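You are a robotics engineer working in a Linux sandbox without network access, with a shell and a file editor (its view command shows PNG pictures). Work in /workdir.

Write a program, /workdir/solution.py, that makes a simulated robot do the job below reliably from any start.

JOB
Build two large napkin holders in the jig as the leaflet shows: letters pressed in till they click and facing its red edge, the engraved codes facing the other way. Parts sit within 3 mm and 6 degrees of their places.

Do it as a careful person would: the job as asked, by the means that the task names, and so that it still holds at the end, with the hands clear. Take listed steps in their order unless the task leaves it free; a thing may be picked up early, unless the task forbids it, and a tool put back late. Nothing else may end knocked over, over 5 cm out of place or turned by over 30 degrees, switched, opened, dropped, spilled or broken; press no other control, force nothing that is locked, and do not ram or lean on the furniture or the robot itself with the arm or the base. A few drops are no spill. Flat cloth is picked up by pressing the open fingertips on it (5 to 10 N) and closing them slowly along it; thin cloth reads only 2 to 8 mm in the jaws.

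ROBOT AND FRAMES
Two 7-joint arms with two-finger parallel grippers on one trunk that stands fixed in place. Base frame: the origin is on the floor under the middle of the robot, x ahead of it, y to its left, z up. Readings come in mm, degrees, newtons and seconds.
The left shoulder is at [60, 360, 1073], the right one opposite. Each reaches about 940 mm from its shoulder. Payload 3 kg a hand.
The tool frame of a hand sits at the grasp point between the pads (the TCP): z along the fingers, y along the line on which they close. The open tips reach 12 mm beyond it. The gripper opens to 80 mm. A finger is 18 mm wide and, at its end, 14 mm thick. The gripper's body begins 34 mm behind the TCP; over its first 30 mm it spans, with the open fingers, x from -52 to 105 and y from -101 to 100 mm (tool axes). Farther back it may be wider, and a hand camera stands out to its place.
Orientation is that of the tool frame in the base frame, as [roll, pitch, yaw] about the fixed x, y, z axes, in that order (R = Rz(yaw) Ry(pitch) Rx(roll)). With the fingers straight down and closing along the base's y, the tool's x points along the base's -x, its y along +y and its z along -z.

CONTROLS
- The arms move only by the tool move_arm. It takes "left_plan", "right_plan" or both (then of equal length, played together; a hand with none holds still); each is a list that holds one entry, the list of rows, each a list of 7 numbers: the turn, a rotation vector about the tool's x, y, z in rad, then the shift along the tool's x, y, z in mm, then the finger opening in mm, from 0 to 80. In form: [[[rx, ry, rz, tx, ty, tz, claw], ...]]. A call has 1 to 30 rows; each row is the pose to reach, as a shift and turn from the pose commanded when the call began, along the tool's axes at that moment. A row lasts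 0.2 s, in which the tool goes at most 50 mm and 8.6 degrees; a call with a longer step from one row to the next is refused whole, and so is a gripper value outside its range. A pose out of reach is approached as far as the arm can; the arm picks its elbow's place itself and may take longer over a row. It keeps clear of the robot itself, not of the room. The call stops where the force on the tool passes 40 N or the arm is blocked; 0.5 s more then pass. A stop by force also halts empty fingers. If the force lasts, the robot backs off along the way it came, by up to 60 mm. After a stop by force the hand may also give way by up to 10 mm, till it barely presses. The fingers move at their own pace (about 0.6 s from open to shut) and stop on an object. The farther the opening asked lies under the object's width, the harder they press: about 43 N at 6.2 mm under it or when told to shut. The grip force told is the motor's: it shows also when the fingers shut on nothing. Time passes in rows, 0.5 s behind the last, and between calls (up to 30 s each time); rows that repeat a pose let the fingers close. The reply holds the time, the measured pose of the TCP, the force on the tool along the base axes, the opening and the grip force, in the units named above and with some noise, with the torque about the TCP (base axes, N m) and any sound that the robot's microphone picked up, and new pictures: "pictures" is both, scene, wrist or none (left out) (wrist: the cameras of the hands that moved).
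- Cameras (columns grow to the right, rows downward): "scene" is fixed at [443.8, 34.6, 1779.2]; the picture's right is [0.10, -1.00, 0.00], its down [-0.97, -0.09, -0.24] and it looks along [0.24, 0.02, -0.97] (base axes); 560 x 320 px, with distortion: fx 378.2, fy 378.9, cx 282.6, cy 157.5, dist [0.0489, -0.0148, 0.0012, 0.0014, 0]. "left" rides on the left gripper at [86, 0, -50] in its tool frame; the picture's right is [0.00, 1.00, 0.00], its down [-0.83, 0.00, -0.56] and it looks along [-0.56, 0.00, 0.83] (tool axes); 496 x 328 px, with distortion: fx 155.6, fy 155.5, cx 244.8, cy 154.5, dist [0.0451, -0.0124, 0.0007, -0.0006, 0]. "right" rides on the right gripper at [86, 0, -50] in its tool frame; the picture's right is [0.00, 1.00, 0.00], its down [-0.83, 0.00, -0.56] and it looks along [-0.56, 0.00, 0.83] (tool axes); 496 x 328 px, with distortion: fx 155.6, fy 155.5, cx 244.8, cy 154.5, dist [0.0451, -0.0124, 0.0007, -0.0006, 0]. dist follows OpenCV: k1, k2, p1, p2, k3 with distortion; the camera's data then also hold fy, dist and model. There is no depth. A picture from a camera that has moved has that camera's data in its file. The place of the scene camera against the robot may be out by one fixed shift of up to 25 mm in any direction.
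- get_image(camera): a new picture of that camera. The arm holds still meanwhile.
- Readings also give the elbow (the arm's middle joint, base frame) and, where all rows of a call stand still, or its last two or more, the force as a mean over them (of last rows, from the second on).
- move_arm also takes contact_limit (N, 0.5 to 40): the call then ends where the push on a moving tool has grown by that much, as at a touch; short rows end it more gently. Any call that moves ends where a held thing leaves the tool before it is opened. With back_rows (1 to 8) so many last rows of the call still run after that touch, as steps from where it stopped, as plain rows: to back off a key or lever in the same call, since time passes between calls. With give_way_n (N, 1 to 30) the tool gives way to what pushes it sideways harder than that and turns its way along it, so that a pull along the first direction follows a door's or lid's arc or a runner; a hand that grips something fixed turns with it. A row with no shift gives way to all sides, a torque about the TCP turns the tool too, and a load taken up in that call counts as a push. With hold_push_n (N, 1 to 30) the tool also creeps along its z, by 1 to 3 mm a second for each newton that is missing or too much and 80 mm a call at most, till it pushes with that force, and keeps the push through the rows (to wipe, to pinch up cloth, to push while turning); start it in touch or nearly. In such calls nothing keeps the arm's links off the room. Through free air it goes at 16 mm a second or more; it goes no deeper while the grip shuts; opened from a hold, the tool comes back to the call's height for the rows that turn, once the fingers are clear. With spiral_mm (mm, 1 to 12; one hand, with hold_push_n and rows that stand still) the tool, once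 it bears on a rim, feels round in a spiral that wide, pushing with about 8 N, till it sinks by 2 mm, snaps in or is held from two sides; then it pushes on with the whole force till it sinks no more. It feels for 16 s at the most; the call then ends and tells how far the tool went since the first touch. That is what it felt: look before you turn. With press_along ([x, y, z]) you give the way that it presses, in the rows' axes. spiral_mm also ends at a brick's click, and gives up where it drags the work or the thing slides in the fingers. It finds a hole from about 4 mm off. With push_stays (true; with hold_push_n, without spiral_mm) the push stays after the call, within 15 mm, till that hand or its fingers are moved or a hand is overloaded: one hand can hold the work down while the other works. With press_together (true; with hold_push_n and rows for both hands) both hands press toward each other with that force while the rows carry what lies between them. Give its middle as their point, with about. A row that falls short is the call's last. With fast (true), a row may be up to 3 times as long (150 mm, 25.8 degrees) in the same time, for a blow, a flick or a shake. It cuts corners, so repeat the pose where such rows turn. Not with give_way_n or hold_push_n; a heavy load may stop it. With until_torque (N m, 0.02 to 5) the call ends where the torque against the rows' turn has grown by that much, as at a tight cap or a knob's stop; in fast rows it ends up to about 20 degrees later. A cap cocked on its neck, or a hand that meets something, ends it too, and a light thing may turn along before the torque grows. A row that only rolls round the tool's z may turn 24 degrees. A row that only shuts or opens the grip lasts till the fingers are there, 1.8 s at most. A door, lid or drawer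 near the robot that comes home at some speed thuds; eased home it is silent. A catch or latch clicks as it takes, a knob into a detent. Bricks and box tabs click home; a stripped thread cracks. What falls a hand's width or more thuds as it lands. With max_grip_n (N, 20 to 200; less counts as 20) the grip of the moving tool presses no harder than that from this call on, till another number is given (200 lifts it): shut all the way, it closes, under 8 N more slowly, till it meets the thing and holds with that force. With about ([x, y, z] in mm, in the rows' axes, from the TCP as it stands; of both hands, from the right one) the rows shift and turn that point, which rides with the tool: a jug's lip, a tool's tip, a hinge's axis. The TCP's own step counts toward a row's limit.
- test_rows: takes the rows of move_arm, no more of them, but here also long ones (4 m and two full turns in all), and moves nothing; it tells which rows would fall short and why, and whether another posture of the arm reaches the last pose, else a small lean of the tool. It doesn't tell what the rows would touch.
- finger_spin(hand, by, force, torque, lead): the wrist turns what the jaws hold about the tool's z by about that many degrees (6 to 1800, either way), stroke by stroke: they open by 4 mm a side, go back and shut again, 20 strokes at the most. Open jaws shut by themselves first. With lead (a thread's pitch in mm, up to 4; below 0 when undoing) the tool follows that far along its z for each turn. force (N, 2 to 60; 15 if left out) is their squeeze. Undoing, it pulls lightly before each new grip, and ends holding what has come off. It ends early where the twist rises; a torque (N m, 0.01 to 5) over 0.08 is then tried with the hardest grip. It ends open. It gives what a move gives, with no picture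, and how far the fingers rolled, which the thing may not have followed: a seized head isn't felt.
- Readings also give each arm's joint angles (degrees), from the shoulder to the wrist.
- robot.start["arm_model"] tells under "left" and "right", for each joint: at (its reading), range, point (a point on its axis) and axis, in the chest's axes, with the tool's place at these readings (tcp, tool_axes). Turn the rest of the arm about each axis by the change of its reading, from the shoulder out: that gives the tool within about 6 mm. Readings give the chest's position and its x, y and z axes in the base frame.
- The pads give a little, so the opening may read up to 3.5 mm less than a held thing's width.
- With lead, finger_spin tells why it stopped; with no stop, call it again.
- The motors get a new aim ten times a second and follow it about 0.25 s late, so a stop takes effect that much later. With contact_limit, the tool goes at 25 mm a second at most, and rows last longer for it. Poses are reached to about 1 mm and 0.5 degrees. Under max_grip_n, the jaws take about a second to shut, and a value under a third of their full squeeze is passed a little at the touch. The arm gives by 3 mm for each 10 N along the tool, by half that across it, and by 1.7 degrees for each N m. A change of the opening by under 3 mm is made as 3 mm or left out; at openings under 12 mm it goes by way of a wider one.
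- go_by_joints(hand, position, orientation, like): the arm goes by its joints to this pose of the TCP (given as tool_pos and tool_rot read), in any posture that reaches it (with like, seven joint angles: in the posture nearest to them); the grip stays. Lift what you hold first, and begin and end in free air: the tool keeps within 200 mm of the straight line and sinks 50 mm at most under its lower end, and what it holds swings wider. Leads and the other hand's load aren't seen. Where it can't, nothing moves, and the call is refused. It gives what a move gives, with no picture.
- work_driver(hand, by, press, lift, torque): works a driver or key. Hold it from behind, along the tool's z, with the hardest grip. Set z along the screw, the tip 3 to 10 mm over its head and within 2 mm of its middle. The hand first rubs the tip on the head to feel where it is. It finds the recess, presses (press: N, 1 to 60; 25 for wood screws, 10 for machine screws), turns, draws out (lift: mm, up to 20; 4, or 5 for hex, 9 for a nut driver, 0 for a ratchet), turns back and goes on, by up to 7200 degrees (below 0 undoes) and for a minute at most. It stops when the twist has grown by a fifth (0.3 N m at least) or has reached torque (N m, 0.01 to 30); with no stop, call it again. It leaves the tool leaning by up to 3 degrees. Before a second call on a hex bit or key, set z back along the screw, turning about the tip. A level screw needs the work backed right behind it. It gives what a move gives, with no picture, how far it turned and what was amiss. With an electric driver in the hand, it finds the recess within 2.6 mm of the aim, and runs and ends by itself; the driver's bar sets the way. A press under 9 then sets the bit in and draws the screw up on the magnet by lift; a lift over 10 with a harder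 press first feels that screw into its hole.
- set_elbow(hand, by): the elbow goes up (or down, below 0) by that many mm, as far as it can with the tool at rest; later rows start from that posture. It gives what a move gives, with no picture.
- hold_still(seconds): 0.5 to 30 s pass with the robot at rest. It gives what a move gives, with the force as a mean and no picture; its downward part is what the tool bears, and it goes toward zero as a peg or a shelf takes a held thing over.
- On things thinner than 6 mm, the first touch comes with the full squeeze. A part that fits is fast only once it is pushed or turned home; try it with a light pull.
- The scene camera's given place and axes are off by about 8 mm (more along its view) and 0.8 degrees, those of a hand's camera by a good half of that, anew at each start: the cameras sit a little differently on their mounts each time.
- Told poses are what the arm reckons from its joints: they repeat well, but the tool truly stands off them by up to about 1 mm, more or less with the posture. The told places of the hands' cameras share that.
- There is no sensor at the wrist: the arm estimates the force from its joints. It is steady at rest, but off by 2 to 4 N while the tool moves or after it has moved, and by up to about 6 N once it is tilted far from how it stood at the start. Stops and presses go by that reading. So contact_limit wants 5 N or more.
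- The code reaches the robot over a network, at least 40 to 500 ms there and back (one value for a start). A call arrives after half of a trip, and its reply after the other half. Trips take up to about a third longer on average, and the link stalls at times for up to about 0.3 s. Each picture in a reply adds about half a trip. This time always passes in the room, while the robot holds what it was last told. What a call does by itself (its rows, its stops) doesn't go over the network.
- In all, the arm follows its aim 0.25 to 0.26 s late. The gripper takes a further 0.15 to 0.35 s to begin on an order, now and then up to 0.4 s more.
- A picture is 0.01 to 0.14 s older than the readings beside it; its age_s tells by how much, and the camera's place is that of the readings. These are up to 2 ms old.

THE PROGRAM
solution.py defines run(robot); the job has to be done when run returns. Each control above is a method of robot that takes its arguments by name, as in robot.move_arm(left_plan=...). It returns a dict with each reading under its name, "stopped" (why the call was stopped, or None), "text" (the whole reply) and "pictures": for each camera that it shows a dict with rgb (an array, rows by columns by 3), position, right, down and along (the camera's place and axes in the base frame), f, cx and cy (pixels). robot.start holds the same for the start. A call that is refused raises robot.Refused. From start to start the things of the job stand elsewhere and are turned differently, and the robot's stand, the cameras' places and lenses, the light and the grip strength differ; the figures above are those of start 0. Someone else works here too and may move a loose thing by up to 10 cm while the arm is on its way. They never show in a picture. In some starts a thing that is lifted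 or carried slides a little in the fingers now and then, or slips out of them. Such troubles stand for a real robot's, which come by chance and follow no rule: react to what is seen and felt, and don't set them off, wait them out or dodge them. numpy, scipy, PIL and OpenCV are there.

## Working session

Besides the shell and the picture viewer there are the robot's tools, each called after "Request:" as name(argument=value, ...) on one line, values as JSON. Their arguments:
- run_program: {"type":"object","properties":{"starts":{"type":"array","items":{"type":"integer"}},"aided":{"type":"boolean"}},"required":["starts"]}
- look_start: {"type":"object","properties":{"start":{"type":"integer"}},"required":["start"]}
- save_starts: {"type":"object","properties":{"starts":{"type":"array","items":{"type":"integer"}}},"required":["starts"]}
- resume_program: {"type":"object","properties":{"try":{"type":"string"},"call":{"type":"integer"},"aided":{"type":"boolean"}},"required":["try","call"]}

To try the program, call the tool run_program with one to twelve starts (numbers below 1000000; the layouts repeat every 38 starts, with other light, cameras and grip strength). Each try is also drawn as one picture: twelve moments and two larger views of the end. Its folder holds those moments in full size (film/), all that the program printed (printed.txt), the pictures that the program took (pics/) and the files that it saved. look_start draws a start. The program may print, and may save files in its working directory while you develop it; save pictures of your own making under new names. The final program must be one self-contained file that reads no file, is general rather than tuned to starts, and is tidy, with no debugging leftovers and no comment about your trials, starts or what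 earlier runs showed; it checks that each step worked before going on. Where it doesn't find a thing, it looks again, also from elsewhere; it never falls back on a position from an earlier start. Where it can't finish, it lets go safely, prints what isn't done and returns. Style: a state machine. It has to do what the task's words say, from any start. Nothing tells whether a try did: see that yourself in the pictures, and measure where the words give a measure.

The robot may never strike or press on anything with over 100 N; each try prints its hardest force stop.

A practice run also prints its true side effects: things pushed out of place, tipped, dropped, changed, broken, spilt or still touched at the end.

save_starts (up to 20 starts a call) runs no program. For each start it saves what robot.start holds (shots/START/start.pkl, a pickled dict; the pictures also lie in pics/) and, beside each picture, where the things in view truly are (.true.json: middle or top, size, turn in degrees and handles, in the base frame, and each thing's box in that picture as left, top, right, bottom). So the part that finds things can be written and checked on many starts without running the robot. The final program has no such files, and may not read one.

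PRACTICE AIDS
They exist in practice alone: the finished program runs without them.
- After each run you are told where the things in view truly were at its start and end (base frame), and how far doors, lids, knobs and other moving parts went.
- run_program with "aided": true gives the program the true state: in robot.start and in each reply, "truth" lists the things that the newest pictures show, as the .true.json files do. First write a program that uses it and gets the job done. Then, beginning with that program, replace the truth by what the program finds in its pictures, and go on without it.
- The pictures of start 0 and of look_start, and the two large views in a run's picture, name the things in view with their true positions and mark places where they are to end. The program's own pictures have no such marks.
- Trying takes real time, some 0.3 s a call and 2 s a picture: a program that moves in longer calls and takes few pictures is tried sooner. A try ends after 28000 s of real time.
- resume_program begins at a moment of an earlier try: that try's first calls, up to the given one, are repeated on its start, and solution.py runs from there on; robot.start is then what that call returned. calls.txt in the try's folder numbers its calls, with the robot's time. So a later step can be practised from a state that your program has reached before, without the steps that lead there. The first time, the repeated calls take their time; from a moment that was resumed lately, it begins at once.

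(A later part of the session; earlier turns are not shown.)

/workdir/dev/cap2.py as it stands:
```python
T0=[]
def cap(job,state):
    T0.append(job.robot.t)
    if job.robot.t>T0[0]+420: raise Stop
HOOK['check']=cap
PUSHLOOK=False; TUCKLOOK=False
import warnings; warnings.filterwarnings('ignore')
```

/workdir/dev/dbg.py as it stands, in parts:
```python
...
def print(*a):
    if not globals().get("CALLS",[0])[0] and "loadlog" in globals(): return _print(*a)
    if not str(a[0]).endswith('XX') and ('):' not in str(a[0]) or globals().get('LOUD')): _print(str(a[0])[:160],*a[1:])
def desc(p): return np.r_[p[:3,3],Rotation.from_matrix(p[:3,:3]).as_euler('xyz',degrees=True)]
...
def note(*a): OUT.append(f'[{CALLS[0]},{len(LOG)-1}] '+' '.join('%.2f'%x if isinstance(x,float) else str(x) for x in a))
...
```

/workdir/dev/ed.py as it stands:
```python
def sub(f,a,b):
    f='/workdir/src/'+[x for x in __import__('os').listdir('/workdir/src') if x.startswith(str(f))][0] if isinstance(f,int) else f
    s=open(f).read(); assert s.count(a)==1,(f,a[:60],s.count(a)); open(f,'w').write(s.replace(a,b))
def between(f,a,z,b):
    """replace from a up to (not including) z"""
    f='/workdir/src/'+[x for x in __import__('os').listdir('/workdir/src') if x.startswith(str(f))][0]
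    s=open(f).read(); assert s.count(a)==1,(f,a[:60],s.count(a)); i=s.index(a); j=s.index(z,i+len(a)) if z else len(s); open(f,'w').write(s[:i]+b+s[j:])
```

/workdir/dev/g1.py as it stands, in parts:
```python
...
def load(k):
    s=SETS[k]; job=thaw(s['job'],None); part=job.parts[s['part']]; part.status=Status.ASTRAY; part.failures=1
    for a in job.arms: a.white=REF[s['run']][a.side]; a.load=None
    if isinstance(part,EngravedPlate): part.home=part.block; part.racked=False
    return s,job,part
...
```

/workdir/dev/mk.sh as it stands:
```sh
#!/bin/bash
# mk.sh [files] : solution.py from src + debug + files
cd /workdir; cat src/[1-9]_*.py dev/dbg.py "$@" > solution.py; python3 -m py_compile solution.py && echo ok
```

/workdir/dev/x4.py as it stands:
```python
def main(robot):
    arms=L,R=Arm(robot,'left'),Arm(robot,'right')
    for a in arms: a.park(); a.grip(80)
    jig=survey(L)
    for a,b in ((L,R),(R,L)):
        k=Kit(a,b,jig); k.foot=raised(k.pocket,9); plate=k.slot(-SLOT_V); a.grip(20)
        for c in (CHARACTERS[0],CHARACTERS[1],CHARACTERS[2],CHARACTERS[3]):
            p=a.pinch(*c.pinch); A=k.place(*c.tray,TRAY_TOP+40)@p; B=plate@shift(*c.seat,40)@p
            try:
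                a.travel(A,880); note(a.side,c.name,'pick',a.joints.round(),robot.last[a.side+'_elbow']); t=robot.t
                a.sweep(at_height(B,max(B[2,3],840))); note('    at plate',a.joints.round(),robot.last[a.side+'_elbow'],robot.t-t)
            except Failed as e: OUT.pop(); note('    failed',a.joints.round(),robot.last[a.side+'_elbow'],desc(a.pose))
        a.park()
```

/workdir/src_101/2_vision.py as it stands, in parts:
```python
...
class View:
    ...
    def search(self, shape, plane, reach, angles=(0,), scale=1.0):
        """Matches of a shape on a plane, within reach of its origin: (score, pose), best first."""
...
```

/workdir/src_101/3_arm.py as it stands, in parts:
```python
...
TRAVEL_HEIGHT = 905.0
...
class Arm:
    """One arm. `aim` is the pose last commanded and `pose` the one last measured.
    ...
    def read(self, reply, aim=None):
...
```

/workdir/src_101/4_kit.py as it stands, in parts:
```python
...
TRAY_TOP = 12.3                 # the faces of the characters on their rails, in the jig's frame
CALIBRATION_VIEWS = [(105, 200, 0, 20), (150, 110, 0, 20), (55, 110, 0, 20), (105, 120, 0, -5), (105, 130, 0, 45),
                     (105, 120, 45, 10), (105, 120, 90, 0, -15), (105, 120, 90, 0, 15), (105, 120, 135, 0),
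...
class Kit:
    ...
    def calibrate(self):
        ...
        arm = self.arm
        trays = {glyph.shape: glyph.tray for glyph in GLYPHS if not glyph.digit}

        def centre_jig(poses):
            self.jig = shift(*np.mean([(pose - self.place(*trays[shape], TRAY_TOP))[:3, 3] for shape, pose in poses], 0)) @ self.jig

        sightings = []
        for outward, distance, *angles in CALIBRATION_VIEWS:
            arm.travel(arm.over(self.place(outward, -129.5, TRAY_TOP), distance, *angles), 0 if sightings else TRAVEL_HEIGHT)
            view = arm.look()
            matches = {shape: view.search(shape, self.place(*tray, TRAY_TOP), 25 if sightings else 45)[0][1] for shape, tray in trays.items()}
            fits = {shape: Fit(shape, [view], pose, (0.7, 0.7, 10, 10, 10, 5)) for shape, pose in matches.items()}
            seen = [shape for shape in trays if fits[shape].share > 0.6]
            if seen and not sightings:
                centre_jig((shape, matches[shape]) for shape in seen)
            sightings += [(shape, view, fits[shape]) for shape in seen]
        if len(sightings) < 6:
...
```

View /workdir/runs/101_start224/film.png

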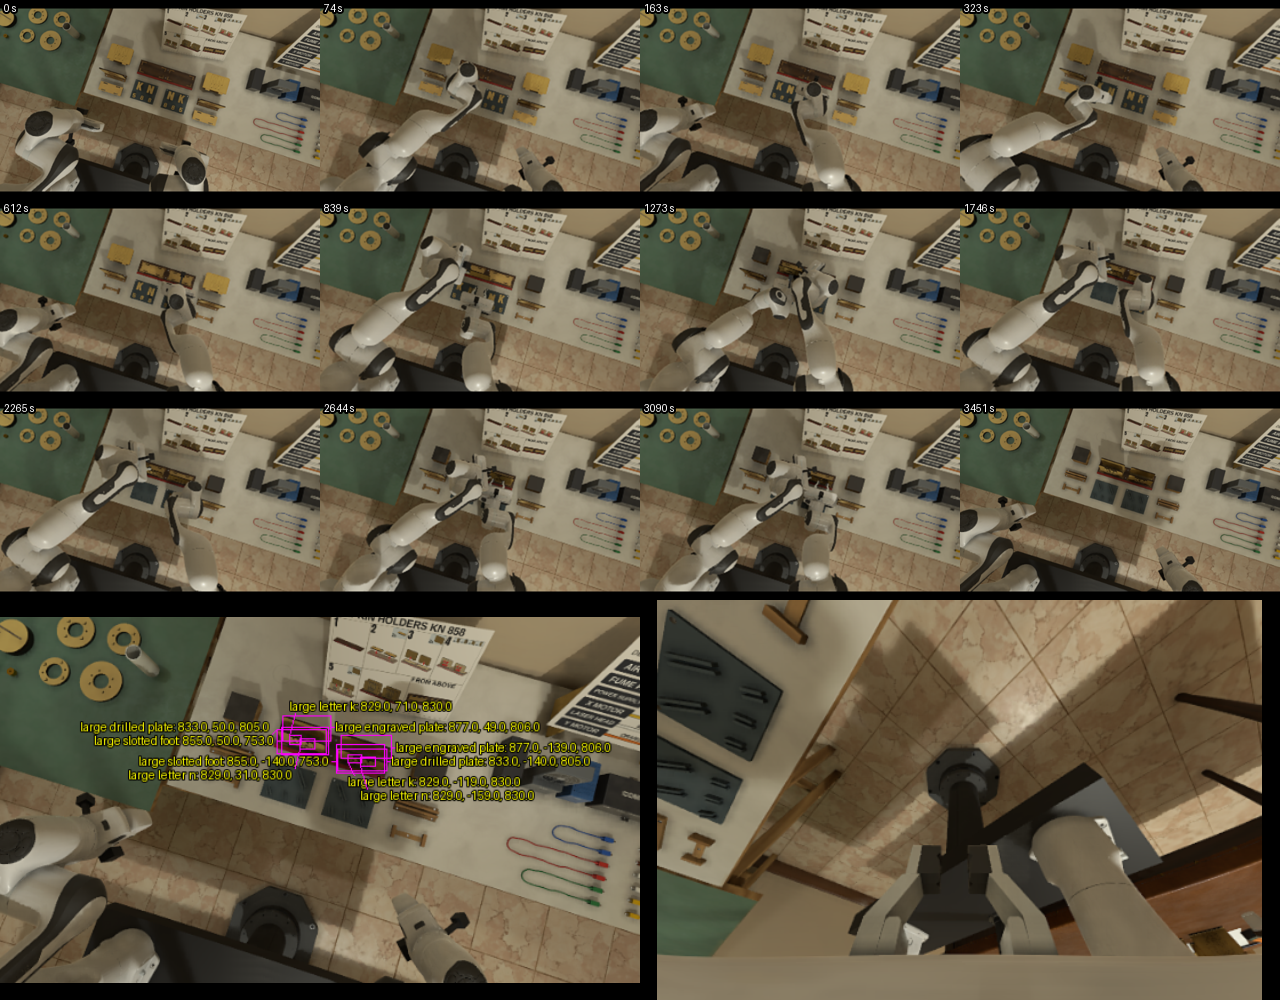

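```bash
cd /workdir; python3 - <<'EOF'
import glob,json,re,numpy as np
from PIL import Image, ImageDraw
d='runs/101_start224/pics/'
fs=sorted(glob.glob(d+'*_[lr]*.json'),key=lambda f:int(re.search(r'/(\d+)_',f).group(1)))
J={f:json.load(open(f)) for f in fs}
print(list(J[fs[5]].keys()))
for f in fs[2:14]: print(f[-14:],np.round(J[f]['position']),np.round(J[f]['along'],2))
front=[f for f in fs if J[f]['along'][0]>0.5 and J[f]['position'][2]<960]
for f in front[-8:]: print(f[-15:],np.round(J[f]['position']),np.round(J[f]['along'],2))
L=[f for f in front if J[f]['position'][1]>-45][-2:]; R=[f for f in front if J[f]['position'][1]<=-45][-2:]
sel=L+R+[d+'019_left.json',d+'021_left.json']
im=Image.new('RGB',(496*3,328*2))
for k,f in enumerate(sel):
    i=Image.open(f[:-4]+'png').convert('RGB'); ImageDraw.Draw(i).text((4,4),f[-15:],fill=(255,255,0)); im.paste(i,(k%3*496,k//3*328))
im.save('v/a.png')
EOF
```

```text
['position', 'right', 'down', 'along', 'f', 'cx', 'cy', 'fy', 'dist', 'model', 'age_s']
462_right.json [ 828. -182.  909.] [-0.49  0.01 -0.87]
/083_left.json [783.  69. 862.] [ 0.44 -0.41 -0.8 ]
655_right.json [ 704. -231.  844.] [ 0.6   0.49 -0.63]
942_right.json [ 690. -385.  989.] [ 0.02  0.   -1.  ]
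104_right.json [ 735. -176.  877.] [-0.25  0.4  -0.88]
418_right.json [731. -99. 824.] [-0.88  0.   -0.47]
555_right.json [ 709. -159.  920.] [ 0.87  0.01 -0.5 ]
161_right.json [ 683. -213.  841.] [-0.49  0.   -0.87]
/170_left.json [759.  98. 854.] [-0.48  0.   -0.88]
939_right.json [ 854. -140.  995.] [-0.33  0.   -0.94]
1730_left.json [622.  54. 874.] [-0.33  0.   -0.95]
819_right.json [ 759. -121.  875.] [-0.46  0.   -0.89]
1859_right.json [ 752. -163.  915.] [ 0.88  0.03 -0.47]
1857_right.json [ 751. -162.  915.] [ 0.88  0.03 -0.47]
s/361_left.json [600. 270. 927.] [ 0.56 -0.   -0.83]
/1002_left.json [730.  31. 918.] [ 0.87  0.01 -0.48]
1680_right.json [537.  74. 727.] [ 0.95 -0.28  0.16]
s/620_left.json [747. -46. 924.] [ 0.83 -0.   -0.56]
/398_right.json [ 597. -360.  925.] [ 0.56 -0.   -0.83]
1387_right.json [ 776. -140.  894.] [ 0.51  0.03 -0.86]
```

View /workdir/v/a.png

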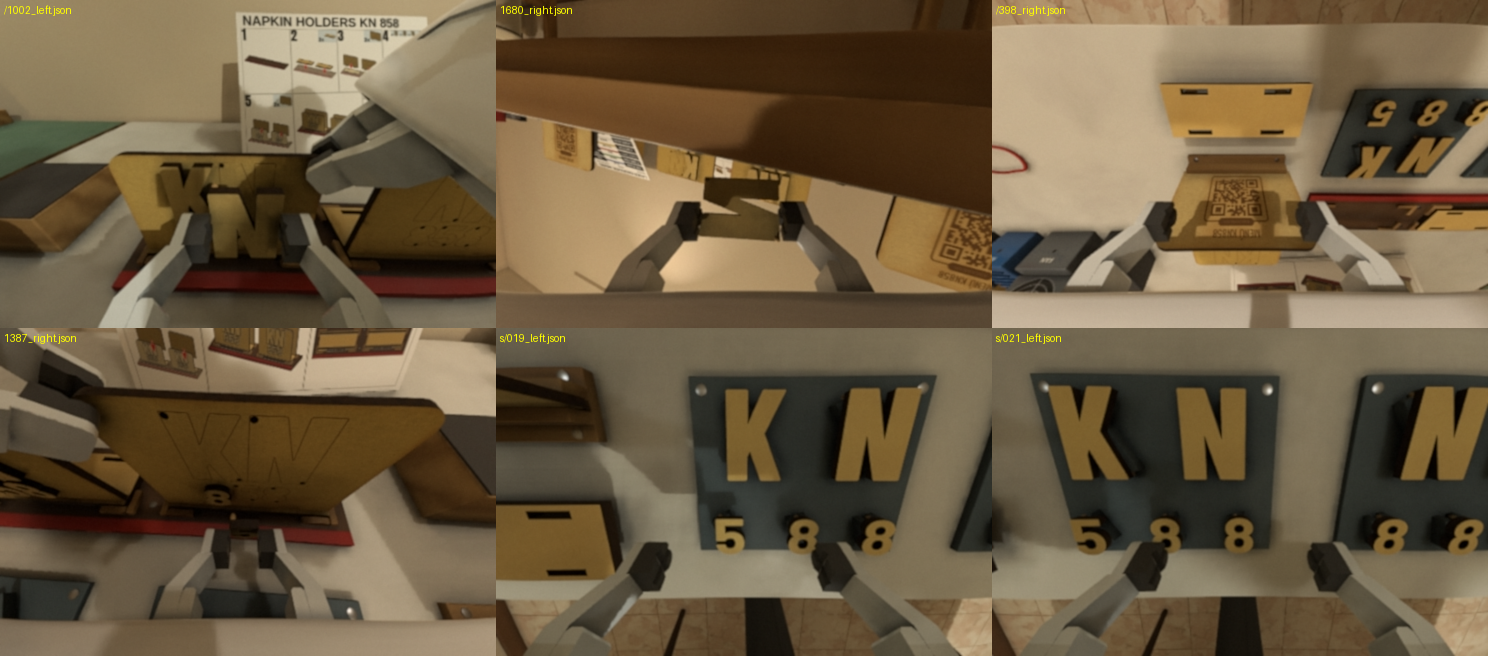

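```bash
cd /workdir; python3 - <<'EOF'
import glob,json,os,numpy as np
from PIL import Image, ImageDraw
d='runs/101_start224/pics/'
fs=sorted([f for f in glob.glob(d+'*.json') if 'scene' not in f],key=lambda f:int(os.path.basename(f).split('_')[0]))
J={f:json.load(open(f)) for f in fs}; b=os.path.basename
for f in fs[2:14]: print(b(f),np.round(J[f]['position']),np.round(J[f]['along'],2))
print()
for f in fs[-20:]: print(b(f),np.round(J[f]['position']),np.round(J[f]['along'],2))
front=[f for f in fs if J[f]['along'][0]>0.5 and J[f]['position'][2]>800]
sel=front[-6:]
im=Image.new('RGB',(496*3,328*2))
for k,f in enumerate(sel):
    i=Image.open(f[:-4]+'png').convert('RGB'); ImageDraw.Draw(i).text((4,4),b(f),fill=(255,255,0)); im.paste(i,(k%3*496,k//3*328))
im.save('v/a.png')
EOF
```

```text
013_left.json [ 618.   61. 1083.] [-0.16 -0.   -0.99]
016_left.json [732.  62. 963.] [-0.24 -0.   -0.97]
019_left.json [727. 103. 872.] [-0.24 -0.   -0.97]
021_left.json [726.   9. 872.] [-0.24 -0.   -0.97]
023_left.json [777.  58. 871.] [-0.63  0.01 -0.78]
035_left.json [ 618.   60. 1083.] [-0.16  0.   -0.99]
039_left.json [732.  62. 962.] [-0.25 -0.   -0.97]
041_left.json [727. 104. 872.] [-0.25 -0.   -0.97]
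044_left.json [726.   8. 872.] [-0.25 -0.   -0.97]
046_left.json [778.  58. 871.] [-0.63  0.01 -0.78]
049_left.json [672.  59. 879.] [ 0.19 -0.   -0.98]
051_left.json [736.  86. 878.] [-0.25 -0.4  -0.88]

1845_right.json [ 711. -160.  919.] [ 0.87  0.01 -0.5 ]
1847_right.json [ 728. -162.  916.] [ 0.88  0.02 -0.47]
1857_right.json [ 751. -162.  915.] [ 0.88  0.03 -0.47]
1859_right.json [ 752. -163.  915.] [ 0.88  0.03 -0.47]
1889_left.json [855.  50. 996.] [-0.33 -0.   -0.94]
1892_left.json [695. 294. 990.] [ 0.01 -0.   -1.  ]
1894_left.json [726. 245. 996.] [-0.16  0.   -0.99]
1913_right.json [ 640.   32. 1006.] [ 0.81 -0.02 -0.59]
1933_left.json [855.  50. 996.] [-0.33  0.   -0.95]
1939_right.json [ 854. -140.  995.] [-0.33  0.   -0.94]
1942_right.json [ 690. -385.  989.] [ 0.02  0.   -1.  ]
1944_right.json [ 721. -335.  996.] [-0.16  0.   -0.99]
1964_left.json [ 644. -120. 1007.] [ 0.81  0.   -0.59]
1986_right.json [ 854. -140.  996.] [-0.33  0.   -0.95]
1992_left.json [855.  49. 996.] [-0.33  0.01 -0.95]
1994_left.json [855.  49. 996.] [-0.33  0.01 -0.95]
2008_left.json [856.  50. 996.] [-0.33  0.01 -0.94]
2023_left.json [857.  50. 996.] [-0.33  0.   -0.94]
2029_right.json [ 854. -141.  996.] [-0.33 -0.   -0.95]
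2031_right.json [ 854. -141.  996.] [-0.33 -0.   -0.95]
```

View /workdir/v/a.png

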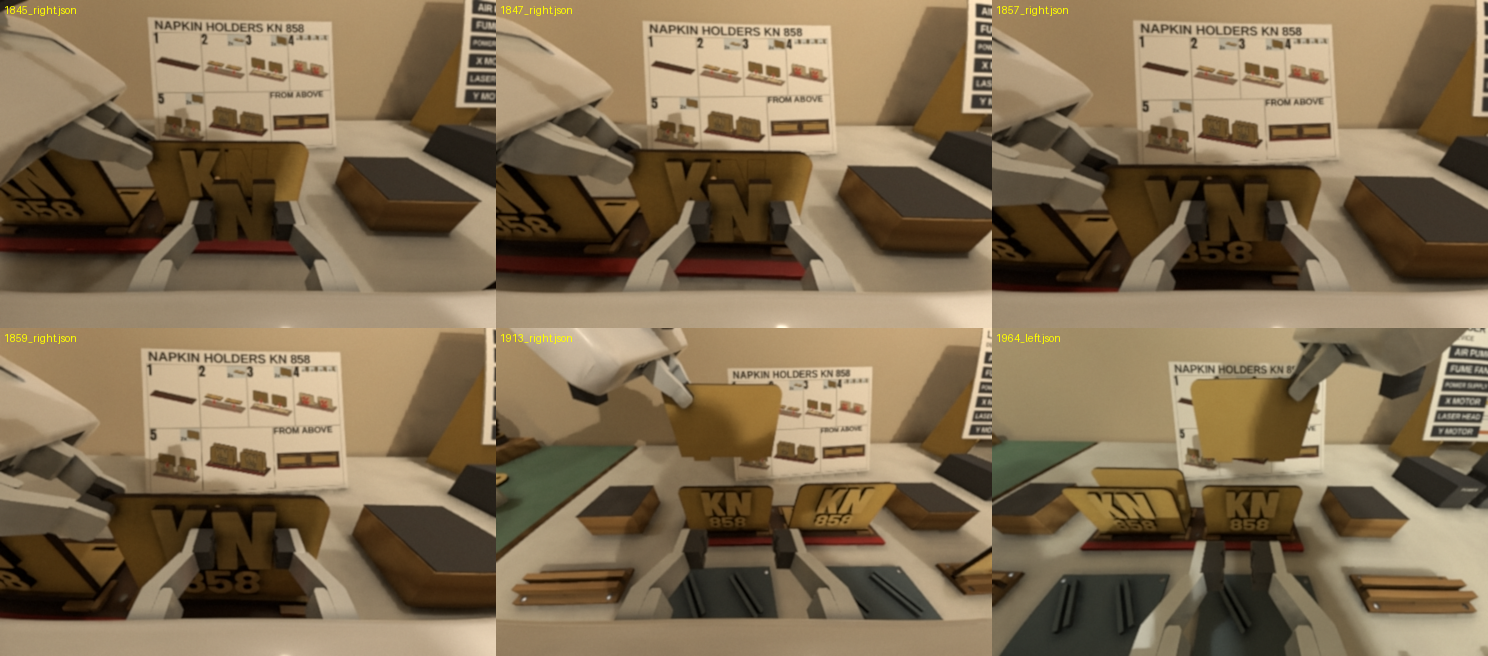

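```bash
cd /workdir; cat runs/090_start202/printed.txt | cut -c1-200; grep -l "survey (the job)" runs/*/printed.txt; grep -l "FAILED SURVEY" runs/*/notes.txt 2>/dev/null; python3 - <<'EOF'
from PIL import Image, ImageDraw
d='runs/101_start224/pics/'
im=Image.new('RGB',(496*3,328))
for k,n in enumerate(('023_left','046_left','049_left')):
    i=Image.open(d+n+'.png').convert('RGB'); ImageDraw.Draw(i).text((4,4),n,fill=(255,255,0)); im.paste(i,(k*496,0))
im.save('v/a.png')
EOF
cat > dev/x3.py <<'EOF'
import warnings; warnings.filterwarnings('ignore')
_play=Arm.play
def play(self,poses,*a,**k):
    r=_play(self,poses,*a,**k)
    if self.side=='left' and 'pictures' not in k: note('P',len(poses),'aim',desc(poses[-1]).round(0),'at',desc(self.pose).round(0),'F',self.force.round(0),'q',self.joints.round(0),'elbow',self.reply['left_elbow'],self.stopped or '')
    if CALLS[0]>30 or self.stopped: raise Stop
    return r
Arm.play=play
EOF
dev/mk.sh dev/x3.py
```

```text
install (right N): it did not click
restock (right N): the right hand did not get hold of it
install (right N): it has slid in the fingers
install (right N): it has slid in the fingers
install (left engraved plate): its tabs did not find their slots
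Both napkin holders are built.
runs/101_start224/printed.txt
runs/088_start79/notes.txt
ok
```

View /workdir/v/a.png

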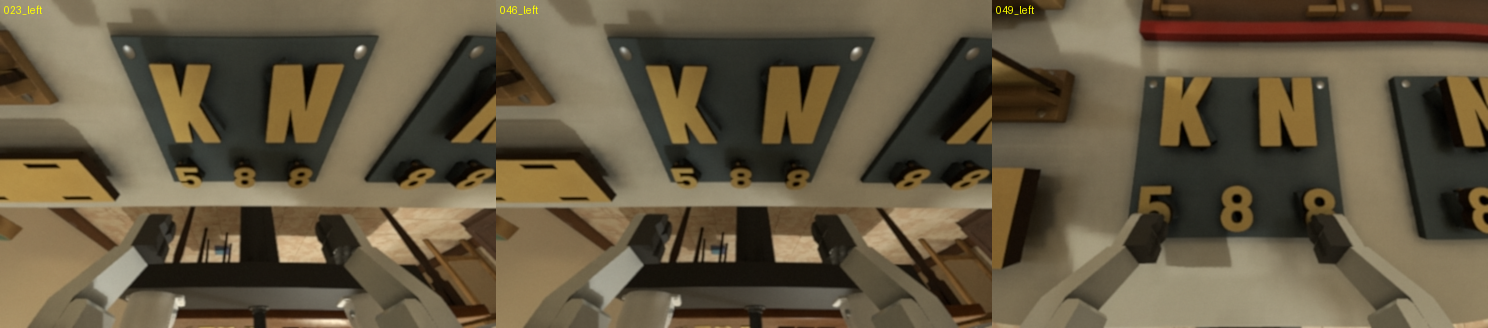

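Request:
resume_program(try="101_start224", call=0, aided=true)

```text
refused: call: 1 to 1954 in that try
```

```bash
cd /workdir; cp clean_101.py solution.py; cat runs/102_start224/notes.txt | cut -c1-260; grep -B3 -A1 "FAILED SURVEY" runs/088_start79/notes.txt | cut -c1-260
```

```text
[21,4]   ! move_arm left hand out of reach, approached as far as the arm can: row 1 (row 1: joint 6 at its end (1 is at the shoulder); short by 4.0 mm and 4.0 degrees)
[21,4] off [ 1.66 -1.3   0.16  1.05 -0.13 -1.64]
[21,4] MOVE FAILED target [ 591.21  160.86  781.8  -180.    -45.     -0.51] at [ 590.8  161.   783.7 -178.2  -43.7   -0.7] q [  74.8   57.2  -51.2  137.1  -12.5  -32.7 -115.2]
[21,4] FAILED SURVEY  the left arm did not get to its pose
[21,4] == SURVEY+ 34cat: runs/102_start224/notes.txt: No such file or directory
```

```bash
cd /workdir; dev/mk.sh dev/x3.py
```

```text
ok
```

Request:
resume_program(try="101_start224", call=1, aided=true)

```text
start 224: the program crashed; ended at 1 s after 0 calls; force stops 0; side effects: none; picture: runs/102_start224/film.png
truly, at the start (base frame, mm): large slotted foot middle [655.0, 270.0, 758.0], turned -90.0 degrees; large engraved plate middle [745.0, 270.0, 804.0], turned -90.0 degrees; large drilled plate middle [878.0, 270.0, 797.0], turned -90.0 degrees; large slotted foot middle [655.0, -360.0, 758.0], turned -90.0 degrees; large engraved plate middle [745.0, -360.0, 804.0], turned -90.0 degrees; large drilled plate middle [877.0, -360.0, 797.0], turned -90.0 degrees; large letter k middle [726.0, 96.0, 755.0], turned -90.0 degrees; large letter n middle [726.0, 24.0, 755.0], turned -90.0 degrees; large digit eight middle [658.0, 60.0, 755.0], turned -90.0 degrees; large digit five middle [658.0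, 112.0, 755.0], turned -90.0 degrees; large digit eight middle [658.0, 8.0, 755.0], turned -90.0 degrees; large letter k middle [726.0, -186.0, 755.0], turned -90.0 degrees; large letter n middle [726.0, -114.0, 755.0], turned -90.0 degrees; large digit eight middle [658.0, -98.0, 755.0], turned -90.0 degrees; large digit five middle [658.0, -202.0, 755.0], turned -90.0 degrees; large digit eight middle [658.0, -150.0, 755.0], turned -90.0 degrees
truly, at the end (base frame, mm): large slotted foot middle [655.0, 270.0, 758.0], turned -90.0 degrees; large engraved plate middle [745.0, 270.0, 804.0], turned -90.0 degrees; large drilled plate middle [878.0, 270.0, 797.0], turned -90.0 degrees; large slotted foot middle [655.0, -360.0, 758.0], turned -90.0 degrees; large engraved plate middle [745.0, -360.0, 804.0], turned -90.0 degrees; large drilled plate middle [877.0, -360.0, 797.0], turned -90.0 degrees; large letter k middle [726.0, 96.0, 755.0], turned -90.0 degrees; large letter n middle [726.0, 24.0, 755.0], turned -90.0 degrees; large digit eight middle [658.0, 60.0, 755.0], turned -90.0 degrees; large digit five middle [658.0, 112.0, 755.0], turned -90.0 degrees; large digit eight middle [658.0, 8.0, 755.0], turned -90.0 degrees; large letter k middle [726.0, -186.0, 755.0], turned -90.0 degrees; large letter n middle [726.0, -114.0, 755.0], turned -90.0 degrees; large digit eight middle [658.0, -98.0, 755.0], turned -90.0 degrees; large digit five middle [658.0, -202.0, 755.0], turned -90.0 degrees; large digit eight middle [658.0, -150.0, 755.0], turned -90.0 degrees
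Traceback (most recent call last):
  File "solution.py", line 2639, in run
    try: main(Counting(robot))
         ~~~~^^^^^^^^^^^^^^^^^
  File "solution.py", line 2637, in main
    else: Job(robot).run()
          ~~~^^^^^^^
  File "solution.py", line 2404, in __init__
    self.arms = [Arm(robot, 'left'), Arm(robot, 'right')]
                 ~~~^^^^^^^^^^^^^^^
  File "solution.py", line 525, in __init__
    self.camera = inv(self.pose) @ camera_pose(robot.start['pictures'][side])
                                               ~~~~~~~~~~~~~~~~~~~~~~~^^^^^^
KeyError: 'left'
```

```bash
cd /workdir; cp clean_101.py solution.py; cat runs/102_start224/notes.txt | cut -c1-280
```

```text
(no output)
```

```bash
cd /workdir; cat >> dev/x3.py <<'EOF'
_main=main
def main(robot):
    robot.start=dict(robot.start); robot.start['pictures']={s:robot.get_image(camera=s)['pictures'][s] for s in ('left','right')}
    if 'arm_model' not in robot.start: robot.start['arm_model']=MODEL
    _main(robot)
EOF
python3 - <<'EOF'
import pickle
s=pickle.load(open('/workdir/shots/34/start.pkl','rb'))
open('/workdir/dev/x3.py','a').write('MODEL=%r\n'%(s['arm_model'],))
EOF
sed -i 's/CALLS\[0\]>30/CALLS[0]>34/' dev/x3.py; dev/mk.sh dev/x3.py
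```

```text
ok
```

Request:
resume_program(try="101_start224", call=1, aided=true)

```text
start 224: the program ran to its end; ended at 54 s after 35 calls; force stops 0; side effects: none; picture: runs/103_start224/film.png
truly, at the start (base frame, mm): large slotted foot middle [655.0, 270.0, 758.0], turned -90.0 degrees; large engraved plate middle [745.0, 270.0, 804.0], turned -90.0 degrees; large drilled plate middle [878.0, 270.0, 797.0], turned -90.0 degrees; large slotted foot middle [655.0, -360.0, 758.0], turned -90.0 degrees; large engraved plate middle [745.0, -360.0, 804.0], turned -90.0 degrees; large drilled plate middle [877.0, -360.0, 797.0], turned -90.0 degrees; large letter k middle [726.0, 96.0, 755.0], turned -90.0 degrees; large letter n middle [726.0, 24.0, 755.0], turned -90.0 degrees; large digit eight middle [658.0, 60.0, 755.0], turned -90.0 degrees; large digit five middle [658.0, 112.0, 755.0], turned -90.0 degrees; large digit eight middle [658.0, 8.0, 755.0], turned -90.0 degrees; large letter k middle [726.0, -186.0, 755.0], turned -90.0 degrees; large letter n middle [726.0, -114.0, 755.0], turned -90.0 degrees; large digit eight middle [658.0, -98.0, 755.0], turned -90.0 degrees; large digit five middle [658.0, -202.0, 755.0], turned -90.0 degrees; large digit eight middle [658.0, -150.0, 755.0], turned -90.0 degrees
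truly, at the end (base frame, mm): large slotted foot middle [655.0, 270.0, 758.0], turned -90.0 degrees; large engraved plate middle [745.0, 270.0, 804.0], turned -90.0 degrees; large drilled plate middle [878.0, 270.0, 797.0], turned -90.0 degrees; large slotted foot middle [655.0, -360.0, 758.0], turned -90.0 degrees; large engraved plate middle [745.0, -360.0, 804.0], turned -90.0 degrees; large drilled plate middle [877.0, -360.0, 797.0], turned -90.0 degrees; large letter k middle [726.0, 96.0, 755.0], turned -90.0 degrees; large letter n middle [726.0, 24.0, 755.0], turned -90.0 degrees; large digit eight middle [658.0, 60.0, 755.0], turned -90.0 degrees; large digit five middle [658.0, 112.0, 755.0], turned -89.0 degrees; large digit eight middle [658.0, 8.0, 755.0], turned -90.0 degrees; large letter k middle [726.0, -186.0, 755.0], turned -90.0 degrees; large letter n middle [726.0, -114.0, 755.0], turned -90.0 degrees; large digit eight middle [658.0, -98.0, 755.0], turned -90.0 degrees; large digit five middle [658.0, -202.0, 755.0], turned -90.0 degrees; large digit eight middle [658.0, -150.0, 755.0], turned -90.0 degrees
stopped
```

```bash
cd /workdir; cp clean_101.py solution.py; cat runs/103_start224/notes.txt | cut -c1-300
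```

```text
[2,-1] == SURVEY 1
[3,-1] P 2 aim [ 560.  220. 1010. -180.    0.  180.] at [ 560.  219. 1010. -180.    0.  180.] F [0. 1. 1.] q [  7.  -1.   8. 129.   0.  52.  16.] elbow [135.7, 338.0, 1389.9] 
[4,-1] joints left [   8.   -1.    8.  129.    0.   52. -120.] 4.0
[5,-1] P 6 aim [ 430.  370. 1000.  180.    0.   45.] at [ 430.  370. 1000.  180.   -0.   45.] F [1. 0. 0.] q [   1.  -26.   -3.  156.   -2.   50. -135.] elbow [-5.0, 365.0, 1393.0] 
[7,-1] joints right [  10.   -1.    6.  129.   -0.   52. -119.] 3.9
[9,-1] P 3 aim [ 430.  370. 1000.  180.    0.   45.] at [ 430.  370. 1000. -180.   -0.   45.] F [1. 0. 2.] q [   1.  -26.   -3.  156.   -2.   50. -135.] elbow [-4.0, 364.9, 1392.8] 
[11,-1] P 10 aim [ 560.   60. 1000.  180.  -25.    0.] at [ 559.   60. 1000. -180.  -25.    0.] F [ 1.  0. -0.] q [  16.    4.   16.  131.  -32.   27. -122.] elbow [152.0, 311.0, 1382.0] 
[12,0] jig 0.91 0.82
[13,0] P 5 aim [ 668.   61.  905. -180.  -20.   -0.] at [668.  62. 904. 180. -20.  -0.] F [-0.  0.  1.] q [  13.   29.   14.  110.  -33.   27. -128.] elbow [271.9, 290.9, 1311.9] 
[14,0] P 2 aim [ 668.   61.  885. -180.  -20.   -0.] at [668.  61. 885. 180. -20.  -0.] F [1. 1. 0.] q [  14.   31.   13.  110.  -35.   25. -126.] elbow [280.1, 287.1, 1302.9] 
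[16,1] P 4 aim [ 662.  104.  795. -180.  -20.   -0.] at [662. 103. 795. 180. -20.  -0.] F [2. 1. 0.] q [  15.   39.    5.  112.  -43.   14. -121.] elbow [309.9, 283.0, 1267.9] 
[18,2] P 4 aim [ 662.    9.  795. -180.  -20.   -0.] at [661.   8. 794. 180. -20.  -0.] F [ 0.  1. -0.] q [  22.   44.    8.  102.  -41.   22. -116.] elbow [313.3, 244.0, 1243.0] 
[20,3] P 5 aim [ 687.   58.  828. -180.    5.   -0.] at [687.  58. 828. 180.   5.  -1.] F [ 2.  1. -1.] q [   6.   49.   24.   86.  -20.   55. -145.] elbow [341.8, 297.0, 1225.0] 
[22,4] P 8 aim [ 645.   59.  782. -180.  -45.   -0.] at [645.  58. 782. 180. -45.  -0.] F [ 0.  0. -1.] q [ 81.  75. -67. 110. -57. -27. -55.] elbow [184.0, 62.2, 1125.0] 
[24,5] P 12 aim [684.  26. 818. 173.  -7.  45.] at [684.  25. 817. 173.  -7.  45.] F [ 2.  0. -1.] q [ 17.  44.  13.  95. -24.  34. -91.] elbow [320.0, 259.8, 1243.0] 
[26,6] P 9 aim [725.  -3. 810. 178. -15.  90.] at [725.  -3. 809. 178. -15.  90.] F [1. 0. 0.] q [ 31.  63.   2.  58. -16.  67. -51.] elbow [332.8, 194.9, 1143.9] 
[28,7] P 5 aim [727.  30. 834. 180.  15.  90.] at [727.  30. 834. 180.  15.  89.] F [1. 0. 1.] q [ 10.  50.  18.  82.   0.  43. -70.] elbow [345.0, 282.8, 1213.1] 
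[30,8] P 9 aim [760.  25. 824. 180.   0. 135.] at [760.  25. 824. 180.   0. 135.] F [ 2. -0. -1.] q [ 25.  61.   1.  60.  -1.  59. -19.] elbow [345.8, 225.2, 1156.0] 
[32,9] P 8 aim [780.  88. 812. 180.  -3. 180.] at [ 780.   88.  812. -180.   -3.  180.] F [ 0.  0. -1.] q [24. 63. -6. 58.  7. 62. 17.] elbow [355.1, 240.0, 1145.9] 
[34,10] P 3 aim [775.  28. 817. 180.   3. 180.] at [774.  27. 817. 180.   2. 180.] F [ 1. -0. -0.] q [29. 63. -6. 57.  5. 58. 23.] elbow [343.7, 213.9, 1143.0] 
```

```bash
cd /workdir; python3 - <<'EOF'
exec(open('/workdir/dev/ed.py').read())
sub(4,"(105, 130, 0, 45)","(105, 155, 0, 42)")
sub(4,"distance, *angles), 0 if sightings else TRAVEL_HEIGHT)","distance, *angles), 0 if sightings else TRAVEL_HEIGHT, angle=5)")
s=open('/workdir/dev/x3.py').read()
s=s.replace("if self.side=='left' and 'pictures' not in k:","if self.stopped or 'pictures' not in k and -44<desc(poses[-1])[4]<-40:").replace("CALLS[0]>34 or self.stopped","self.stopped")
s+="\ndef cap(job,state):\n    if state.name!='SURVEY' or job.robot.t>60: raise Stop\nHOOK['check']=cap\n"
open('/workdir/dev/x4.py','w').write(s)
EOF
for n in 212 213 214 215 216 217 218 219 220 221 222 223; do echo $n $(grep -m2 pocket runs/094_start$n/notes.txt | cut -c1-60); done; dev/mk.sh dev/x4.py
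```

```text
212 [48,13] pocket [754.81 149.24 752.48 -0.39 -0.02 -90. ] 0 [90,26] pocket [755.55 -40.8 753.33 -0.32 0.34 -90.04] 0
213 [48,13] pocket [704.98 48.78 753.23 -0.16 0. -90.07] 0 [90,26] pocket [ 706.06 -140.89 754.51 0.02 0.4 -89
214 [48,13] pocket [805.57 99.77 753.25 -0.27 -0.02 -90.09] 0 [90,26] pocket [805.23 -89.84 753.1 -0.23 -0.02 -90.08] 0
215 [48,13] pocket [854.98 48.89 753.09 -0.27 -0.19 -90.04] 0 [90,26] pocket [ 855.31 -140.76 753.14 -0.22 0.09 -90
216 [48,13] pocket [804.75 -0.49 753.1 -0.29 0.04 -90.16] 0 [90,26] pocket [ 804.73 -189.86 753.24 -0.08 0.25 -89
217 [48,13] pocket [754.73 99.72 752.02 -0.16 -0.01 -90.12] 0 [90,26] pocket [755.51 -90.64 753.37 -0.24 0.19 -90.05] 0
218 [48,13] pocket [805.29 200.62 752.33 -0.12 0.08 -90.33] 1 [90,26] pocket [805.18 10.21 753.85 -0.23 0.21 -89.9 ] 0
219 [48,13] pocket [805.37 200.26 753. -0.3 -0.06 -90.26] 1 [90,26] pocket [805.7 9.4 753.84 -0.21 0.02 -90.05] 0
220 [48,13] pocket [855.29 99.49 753.88 -0.43 -0.1 -90.01] 0 [90,26] pocket [854.99 -90.15 753.92 -0.32 0.2 -90.05] 0
221 [48,13] pocket [755.06 150.05 753.41 -0.3 -0.13 -90.28] 0 [90,26] pocket [755.4 -40.02 753.98 -0.14 0.22 -89.99] 0
222 [48,13] pocket [755.47 -0.16 753.24 -0.3 -0.06 -90.1 ] 0 [90,26] pocket [ 755.2 -190.52 753.63 -0.04 0.21 -89
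223 [48,13] pocket [704.71 98.8 753.58 -0.15 0.01 -90.23] 0 [90,26] pocket [705.04 -90.07 752.6 -0.12 0.31 -89.89] 0
ok
```

Request:
resume_program(try="094_start215", call=1, aided=true)

```text
start 215: the program ran to its end; ended at 172 s after 94 calls; force stops 0; side effects: none; picture: runs/104_start215/film.png
truly, at the start (base frame, mm): large slotted foot middle [655.0, 270.0, 758.0], turned -90.0 degrees; large engraved plate middle [745.0, 270.0, 804.0], turned -90.0 degrees; large drilled plate middle [878.0, 270.0, 797.0], turned -90.0 degrees; large slotted foot middle [655.0, -360.0, 758.0], turned -90.0 degrees; large engraved plate middle [745.0, -360.0, 804.0], turned -90.0 degrees; large drilled plate middle [877.0, -360.0, 797.0], turned -90.0 degrees; large letter k middle [726.0, 96.0, 755.0], turned -90.0 degrees; large letter n middle [726.0, 24.0, 755.0], turned -90.0 degrees; large digit eight middle [658.0, 60.0, 755.0], turned -90.0 degrees; large digit five middle [658.0, 112.0, 755.0], turned -90.0 degrees; large digit eight middle [658.0, 8.0, 755.0], turned -90.0 degrees; large letter k middle [726.0, -186.0, 755.0], turned -90.0 degrees; large letter n middle [726.0, -114.0, 755.0], turned -90.0 degrees; large digit eight middle [658.0, -98.0, 755.0], turned -90.0 degrees; large digit five middle [658.0, -202.0, 755.0], turned -90.0 degrees; large digit eight middle [658.0, -150.0, 755.0], turned -90.0 degrees
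truly, at the end (base frame, mm): large slotted foot middle [655.0, 270.0, 758.0], turned -90.0 degrees; large engraved plate middle [745.0, 270.0, 804.0], turned -90.0 degrees; large drilled plate middle [878.0, 270.0, 797.0], turned -90.0 degrees; large slotted foot middle [655.0, -360.0, 758.0], turned -90.0 degrees; large engraved plate middle [745.0, -360.0, 804.0], turned -90.0 degrees; large drilled plate middle [877.0, -360.0, 797.0], turned -90.0 degrees; large letter k middle [726.0, 96.0, 755.0], turned -90.0 degrees; large letter n middle [726.0, 24.0, 755.0], turned -90.0 degrees; large digit eight middle [658.0, 60.0, 755.0], turned -90.0 degrees; large digit five middle [658.0, 112.0, 755.0], turned -90.0 degrees; large digit eight middle [658.0, 8.0, 755.0], turned -90.0 degrees; large letter k middle [726.0, -186.0, 755.0], turned -90.0 degrees; large letter n middle [726.0, -114.0, 755.0], turned -90.0 degrees; large digit eight middle [658.0, -98.0, 755.0], turned -90.0 degrees; napkin holder leaflet middle [1131.0, -47.0, 873.0], turned -93.0 degrees
stopped
```

Request:
resume_program(try="094_start222", call=1, aided=true)

```text
start 222: the program ran to its end; ended at 196 s after 94 calls; force stops 0; side effects: none; picture: runs/105_start222/film.png
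truly, at the start (base frame, mm): large slotted foot middle [555.0, 220.0, 758.0], turned -90.0 degrees; large engraved plate middle [645.0, 220.0, 804.0], turned -90.0 degrees; large drilled plate middle [778.0, 220.0, 797.0], turned -90.0 degrees; large slotted foot middle [555.0, -410.0, 758.0], turned -90.0 degrees; large engraved plate middle [645.0, -410.0, 804.0], turned -90.0 degrees; large drilled plate middle [777.0, -410.0, 797.0], turned -90.0 degrees; large letter k middle [626.0, 46.0, 755.0], turned -90.0 degrees; large letter n middle [626.0, -26.0, 755.0], turned -90.0 degrees; large digit eight middle [558.0, 10.0, 755.0], turned -90.0 degrees; large digit five middle [558.0, 62.0, 755.0], turned -90.0 degrees; large digit eight middle [558.0, -42.0, 755.0], turned -90.0 degrees; large letter k middle [626.0, -236.0, 755.0], turned -90.0 degrees; large letter n middle [626.0, -164.0, 755.0], turned -90.0 degrees; large digit eight middle [558.0, -148.0, 755.0], turned -90.0 degrees; large digit five middle [558.0, -252.0, 755.0], turned -90.0 degrees; large digit eight middle [558.0, -200.0, 755.0], turned -90.0 degrees
truly, at the end (base frame, mm): large slotted foot middle [555.0, 220.0, 758.0], turned -90.0 degrees; large engraved plate middle [645.0, 220.0, 804.0], turned -90.0 degrees; large drilled plate middle [778.0, 220.0, 797.0], turned -90.0 degrees; large slotted foot middle [555.0, -410.0, 758.0], turned -90.0 degrees; large drilled plate middle [777.0, -410.0, 797.0], turned -90.0 degrees; large letter k middle [626.0, 46.0, 755.0], turned -90.0 degrees; large letter n middle [626.0, -26.0, 755.0], turned -90.0 degrees; large digit eight middle [558.0, 10.0, 755.0], turned -90.0 degrees; large digit five middle [558.0, 62.0, 755.0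], turned -90.0 degrees; large digit eight middle [558.0, -42.0, 755.0], turned -90.0 degrees; large letter k middle [626.0, -236.0, 755.0], turned -90.0 degrees; large letter n middle [626.0, -164.0, 755.0], turned -90.0 degrees; large digit eight middle [558.0, -148.0, 755.0], turned -90.0 degrees; large digit eight middle [558.0, -200.0, 755.0], turned -90.0 degrees; napkin holder leaflet middle [997.0, -65.0, 873.0], turned -76.0 degrees
stopped
```

```bash
cd /workdir; cp clean_101.py solution.py; for p in 104_start215:215 105_start222:222; do echo new; grep "mount\|pocket\| P \|off\|FAIL" runs/${p%:*}/notes.txt | cut -c1-230; echo old; grep -m4 "mount\|pocket" runs/094_start${p#*:}/notes.txt | cut -c1-200; done
```

```text
new
[22,4] P 13 aim [ 636.   54.  809. -180.  -42.    1.] at [636.  55. 810. 180. -42.   1.] F [ 1. -2.  0.] q [ 76.  57. -57. 115. -58. -16. -69.] elbow [198.0, 96.1, 1208.0] 
[43,11] mount [-0.13 -0.76  0.41 -1.5   0.85 -0.76] 0.09 22
[51,13] pocket [855.08  48.97 753.05  -0.24  -0.08 -90.14] 0.96 [-0.24 -0.08 -1.11  2.37 -0.3   0.09]
[65,17] P 13 aim [ 639. -152.  809. -180.  -42.    1.] at [ 639. -151.  809.  180.  -42.    1.] F [-2.  0. -1.] q [  64.   50.  -46.  130.  -18.  -26. -122.] elbow [-4.9, 407.0, 1390.2] 
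[86,24] mount [-0.26 -0.23 -0.03  0.5   2.49 -0.14] 0.10 22
[94,26] pocket [ 855.19 -140.69  752.75   -0.08    0.11  -90.2 ] 0.99 [-0.08  0.11 -1.17  2.53 -0.24 -0.38]
old
[40,11] mount [-0.25 -0.66  0.33 -1.6   1.25 -0.94] 0.09 22
[48,13] pocket [854.98  48.89 753.09  -0.27  -0.19 -90.04] 0.89 [-0.27 -0.19 -0.91  2.27 -0.26  0.13]
[82,24] mount [-0.18 -0.22  0.01  0.46  2.63 -0.16] 0.09 22
[90,26] pocket [ 855.31 -140.76  753.14   -0.22    0.09  -90.18] 0.94 [-0.22  0.1  -1.05  2.4  -0.18 -0.09]
new
[22,4] P 13 aim [ 533.   10.  809. -180.  -42.   -0.] at [ 532.   10.  809. -180.  -42.   -0.] F [-0.  2.  1.] q [  64.   34.  -29.  121. -103.   13.  -36.] elbow [198.1, 166.0, 1297.0] 
[43,11] mount [ 0.11  0.36  0.21 -1.73 -1.45 -2.14] 0.10 22
[51,13] pocket [755.24  -0.07 753.37  -0.44  -0.16 -90.08] 0.97 [-0.44 -0.16 -0.08 -0.18 -0.25 -0.07]
[65,17] P 13 aim [ 540. -202.  809. -180.  -42.   -0.] at [ 540. -202.  809.  180.  -42.    0.] F [2. 0. 2.] q [ -12.   24.   28.  137. -139.   27.  -34.] elbow [-4.0, 385.0, 1392.0] 
[86,24] mount [-0.25  0.24  0.31 -3.3   3.23  0.09] 0.11 22
[94,26] pocket [ 755.43 -190.64  753.3    -0.25    0.22  -90.05] 0.94 [-0.25  0.22 -0.05  0.3  -0.21 -0.24]
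old
[40,11] mount [ 0.24  0.37  0.2  -2.07 -1.   -1.65] 0.10 22
[48,13] pocket [755.47  -0.16 753.24  -0.3   -0.06 -90.1 ] 0.98 [-0.3  -0.06 -0.2   0.16  0.02 -0.04]
[82,24] mount [-0.19  0.29  0.19 -3.72  3.44  0.01] 0.11 22
[90,26] pocket [ 755.2  -190.52  753.63   -0.04    0.21  -89.89] 0.95 [-0.04  0.21  0.01  0.44 -0.33  0.09]
```

```bash
cd /workdir; python3 dev/final.py /workdir/clean_106.py; diff clean_101.py clean_106.py; cmp solution.py clean_101.py && echo "solution.py is clean_101"
```

```text
unused arg in signs {'views', 'pose'}
unused arg in entries {'grasp'}
once: survey
once: inspect
once: recover
once: restock
once: finish
undefined: set() lines 2507 longest 178
791c791
< CALIBRATION_VIEWS = [(105, 200, 0, 20), (150, 110, 0, 20), (55, 110, 0, 20), (105, 120, 0, -5), (105, 130, 0, 45),
---
> CALIBRATION_VIEWS = [(105, 200, 0, 20), (150, 110, 0, 20), (55, 110, 0, 20), (105, 120, 0, -5), (105, 155, 0, 42),
840c840
<             arm.travel(arm.over(self.place(outward, -129.5, TRAY_TOP), distance, *angles), 0 if sightings else TRAVEL_HEIGHT)
---
>             arm.travel(arm.over(self.place(outward, -129.5, TRAY_TOP), distance, *angles), 0 if sightings else TRAVEL_HEIGHT, angle=5)
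solution.py is clean_101
```

```bash
cd /workdir; cp clean_106.py solution.py; rm -rf src_106; cp -r src src_106
```

```text
(no output)
```

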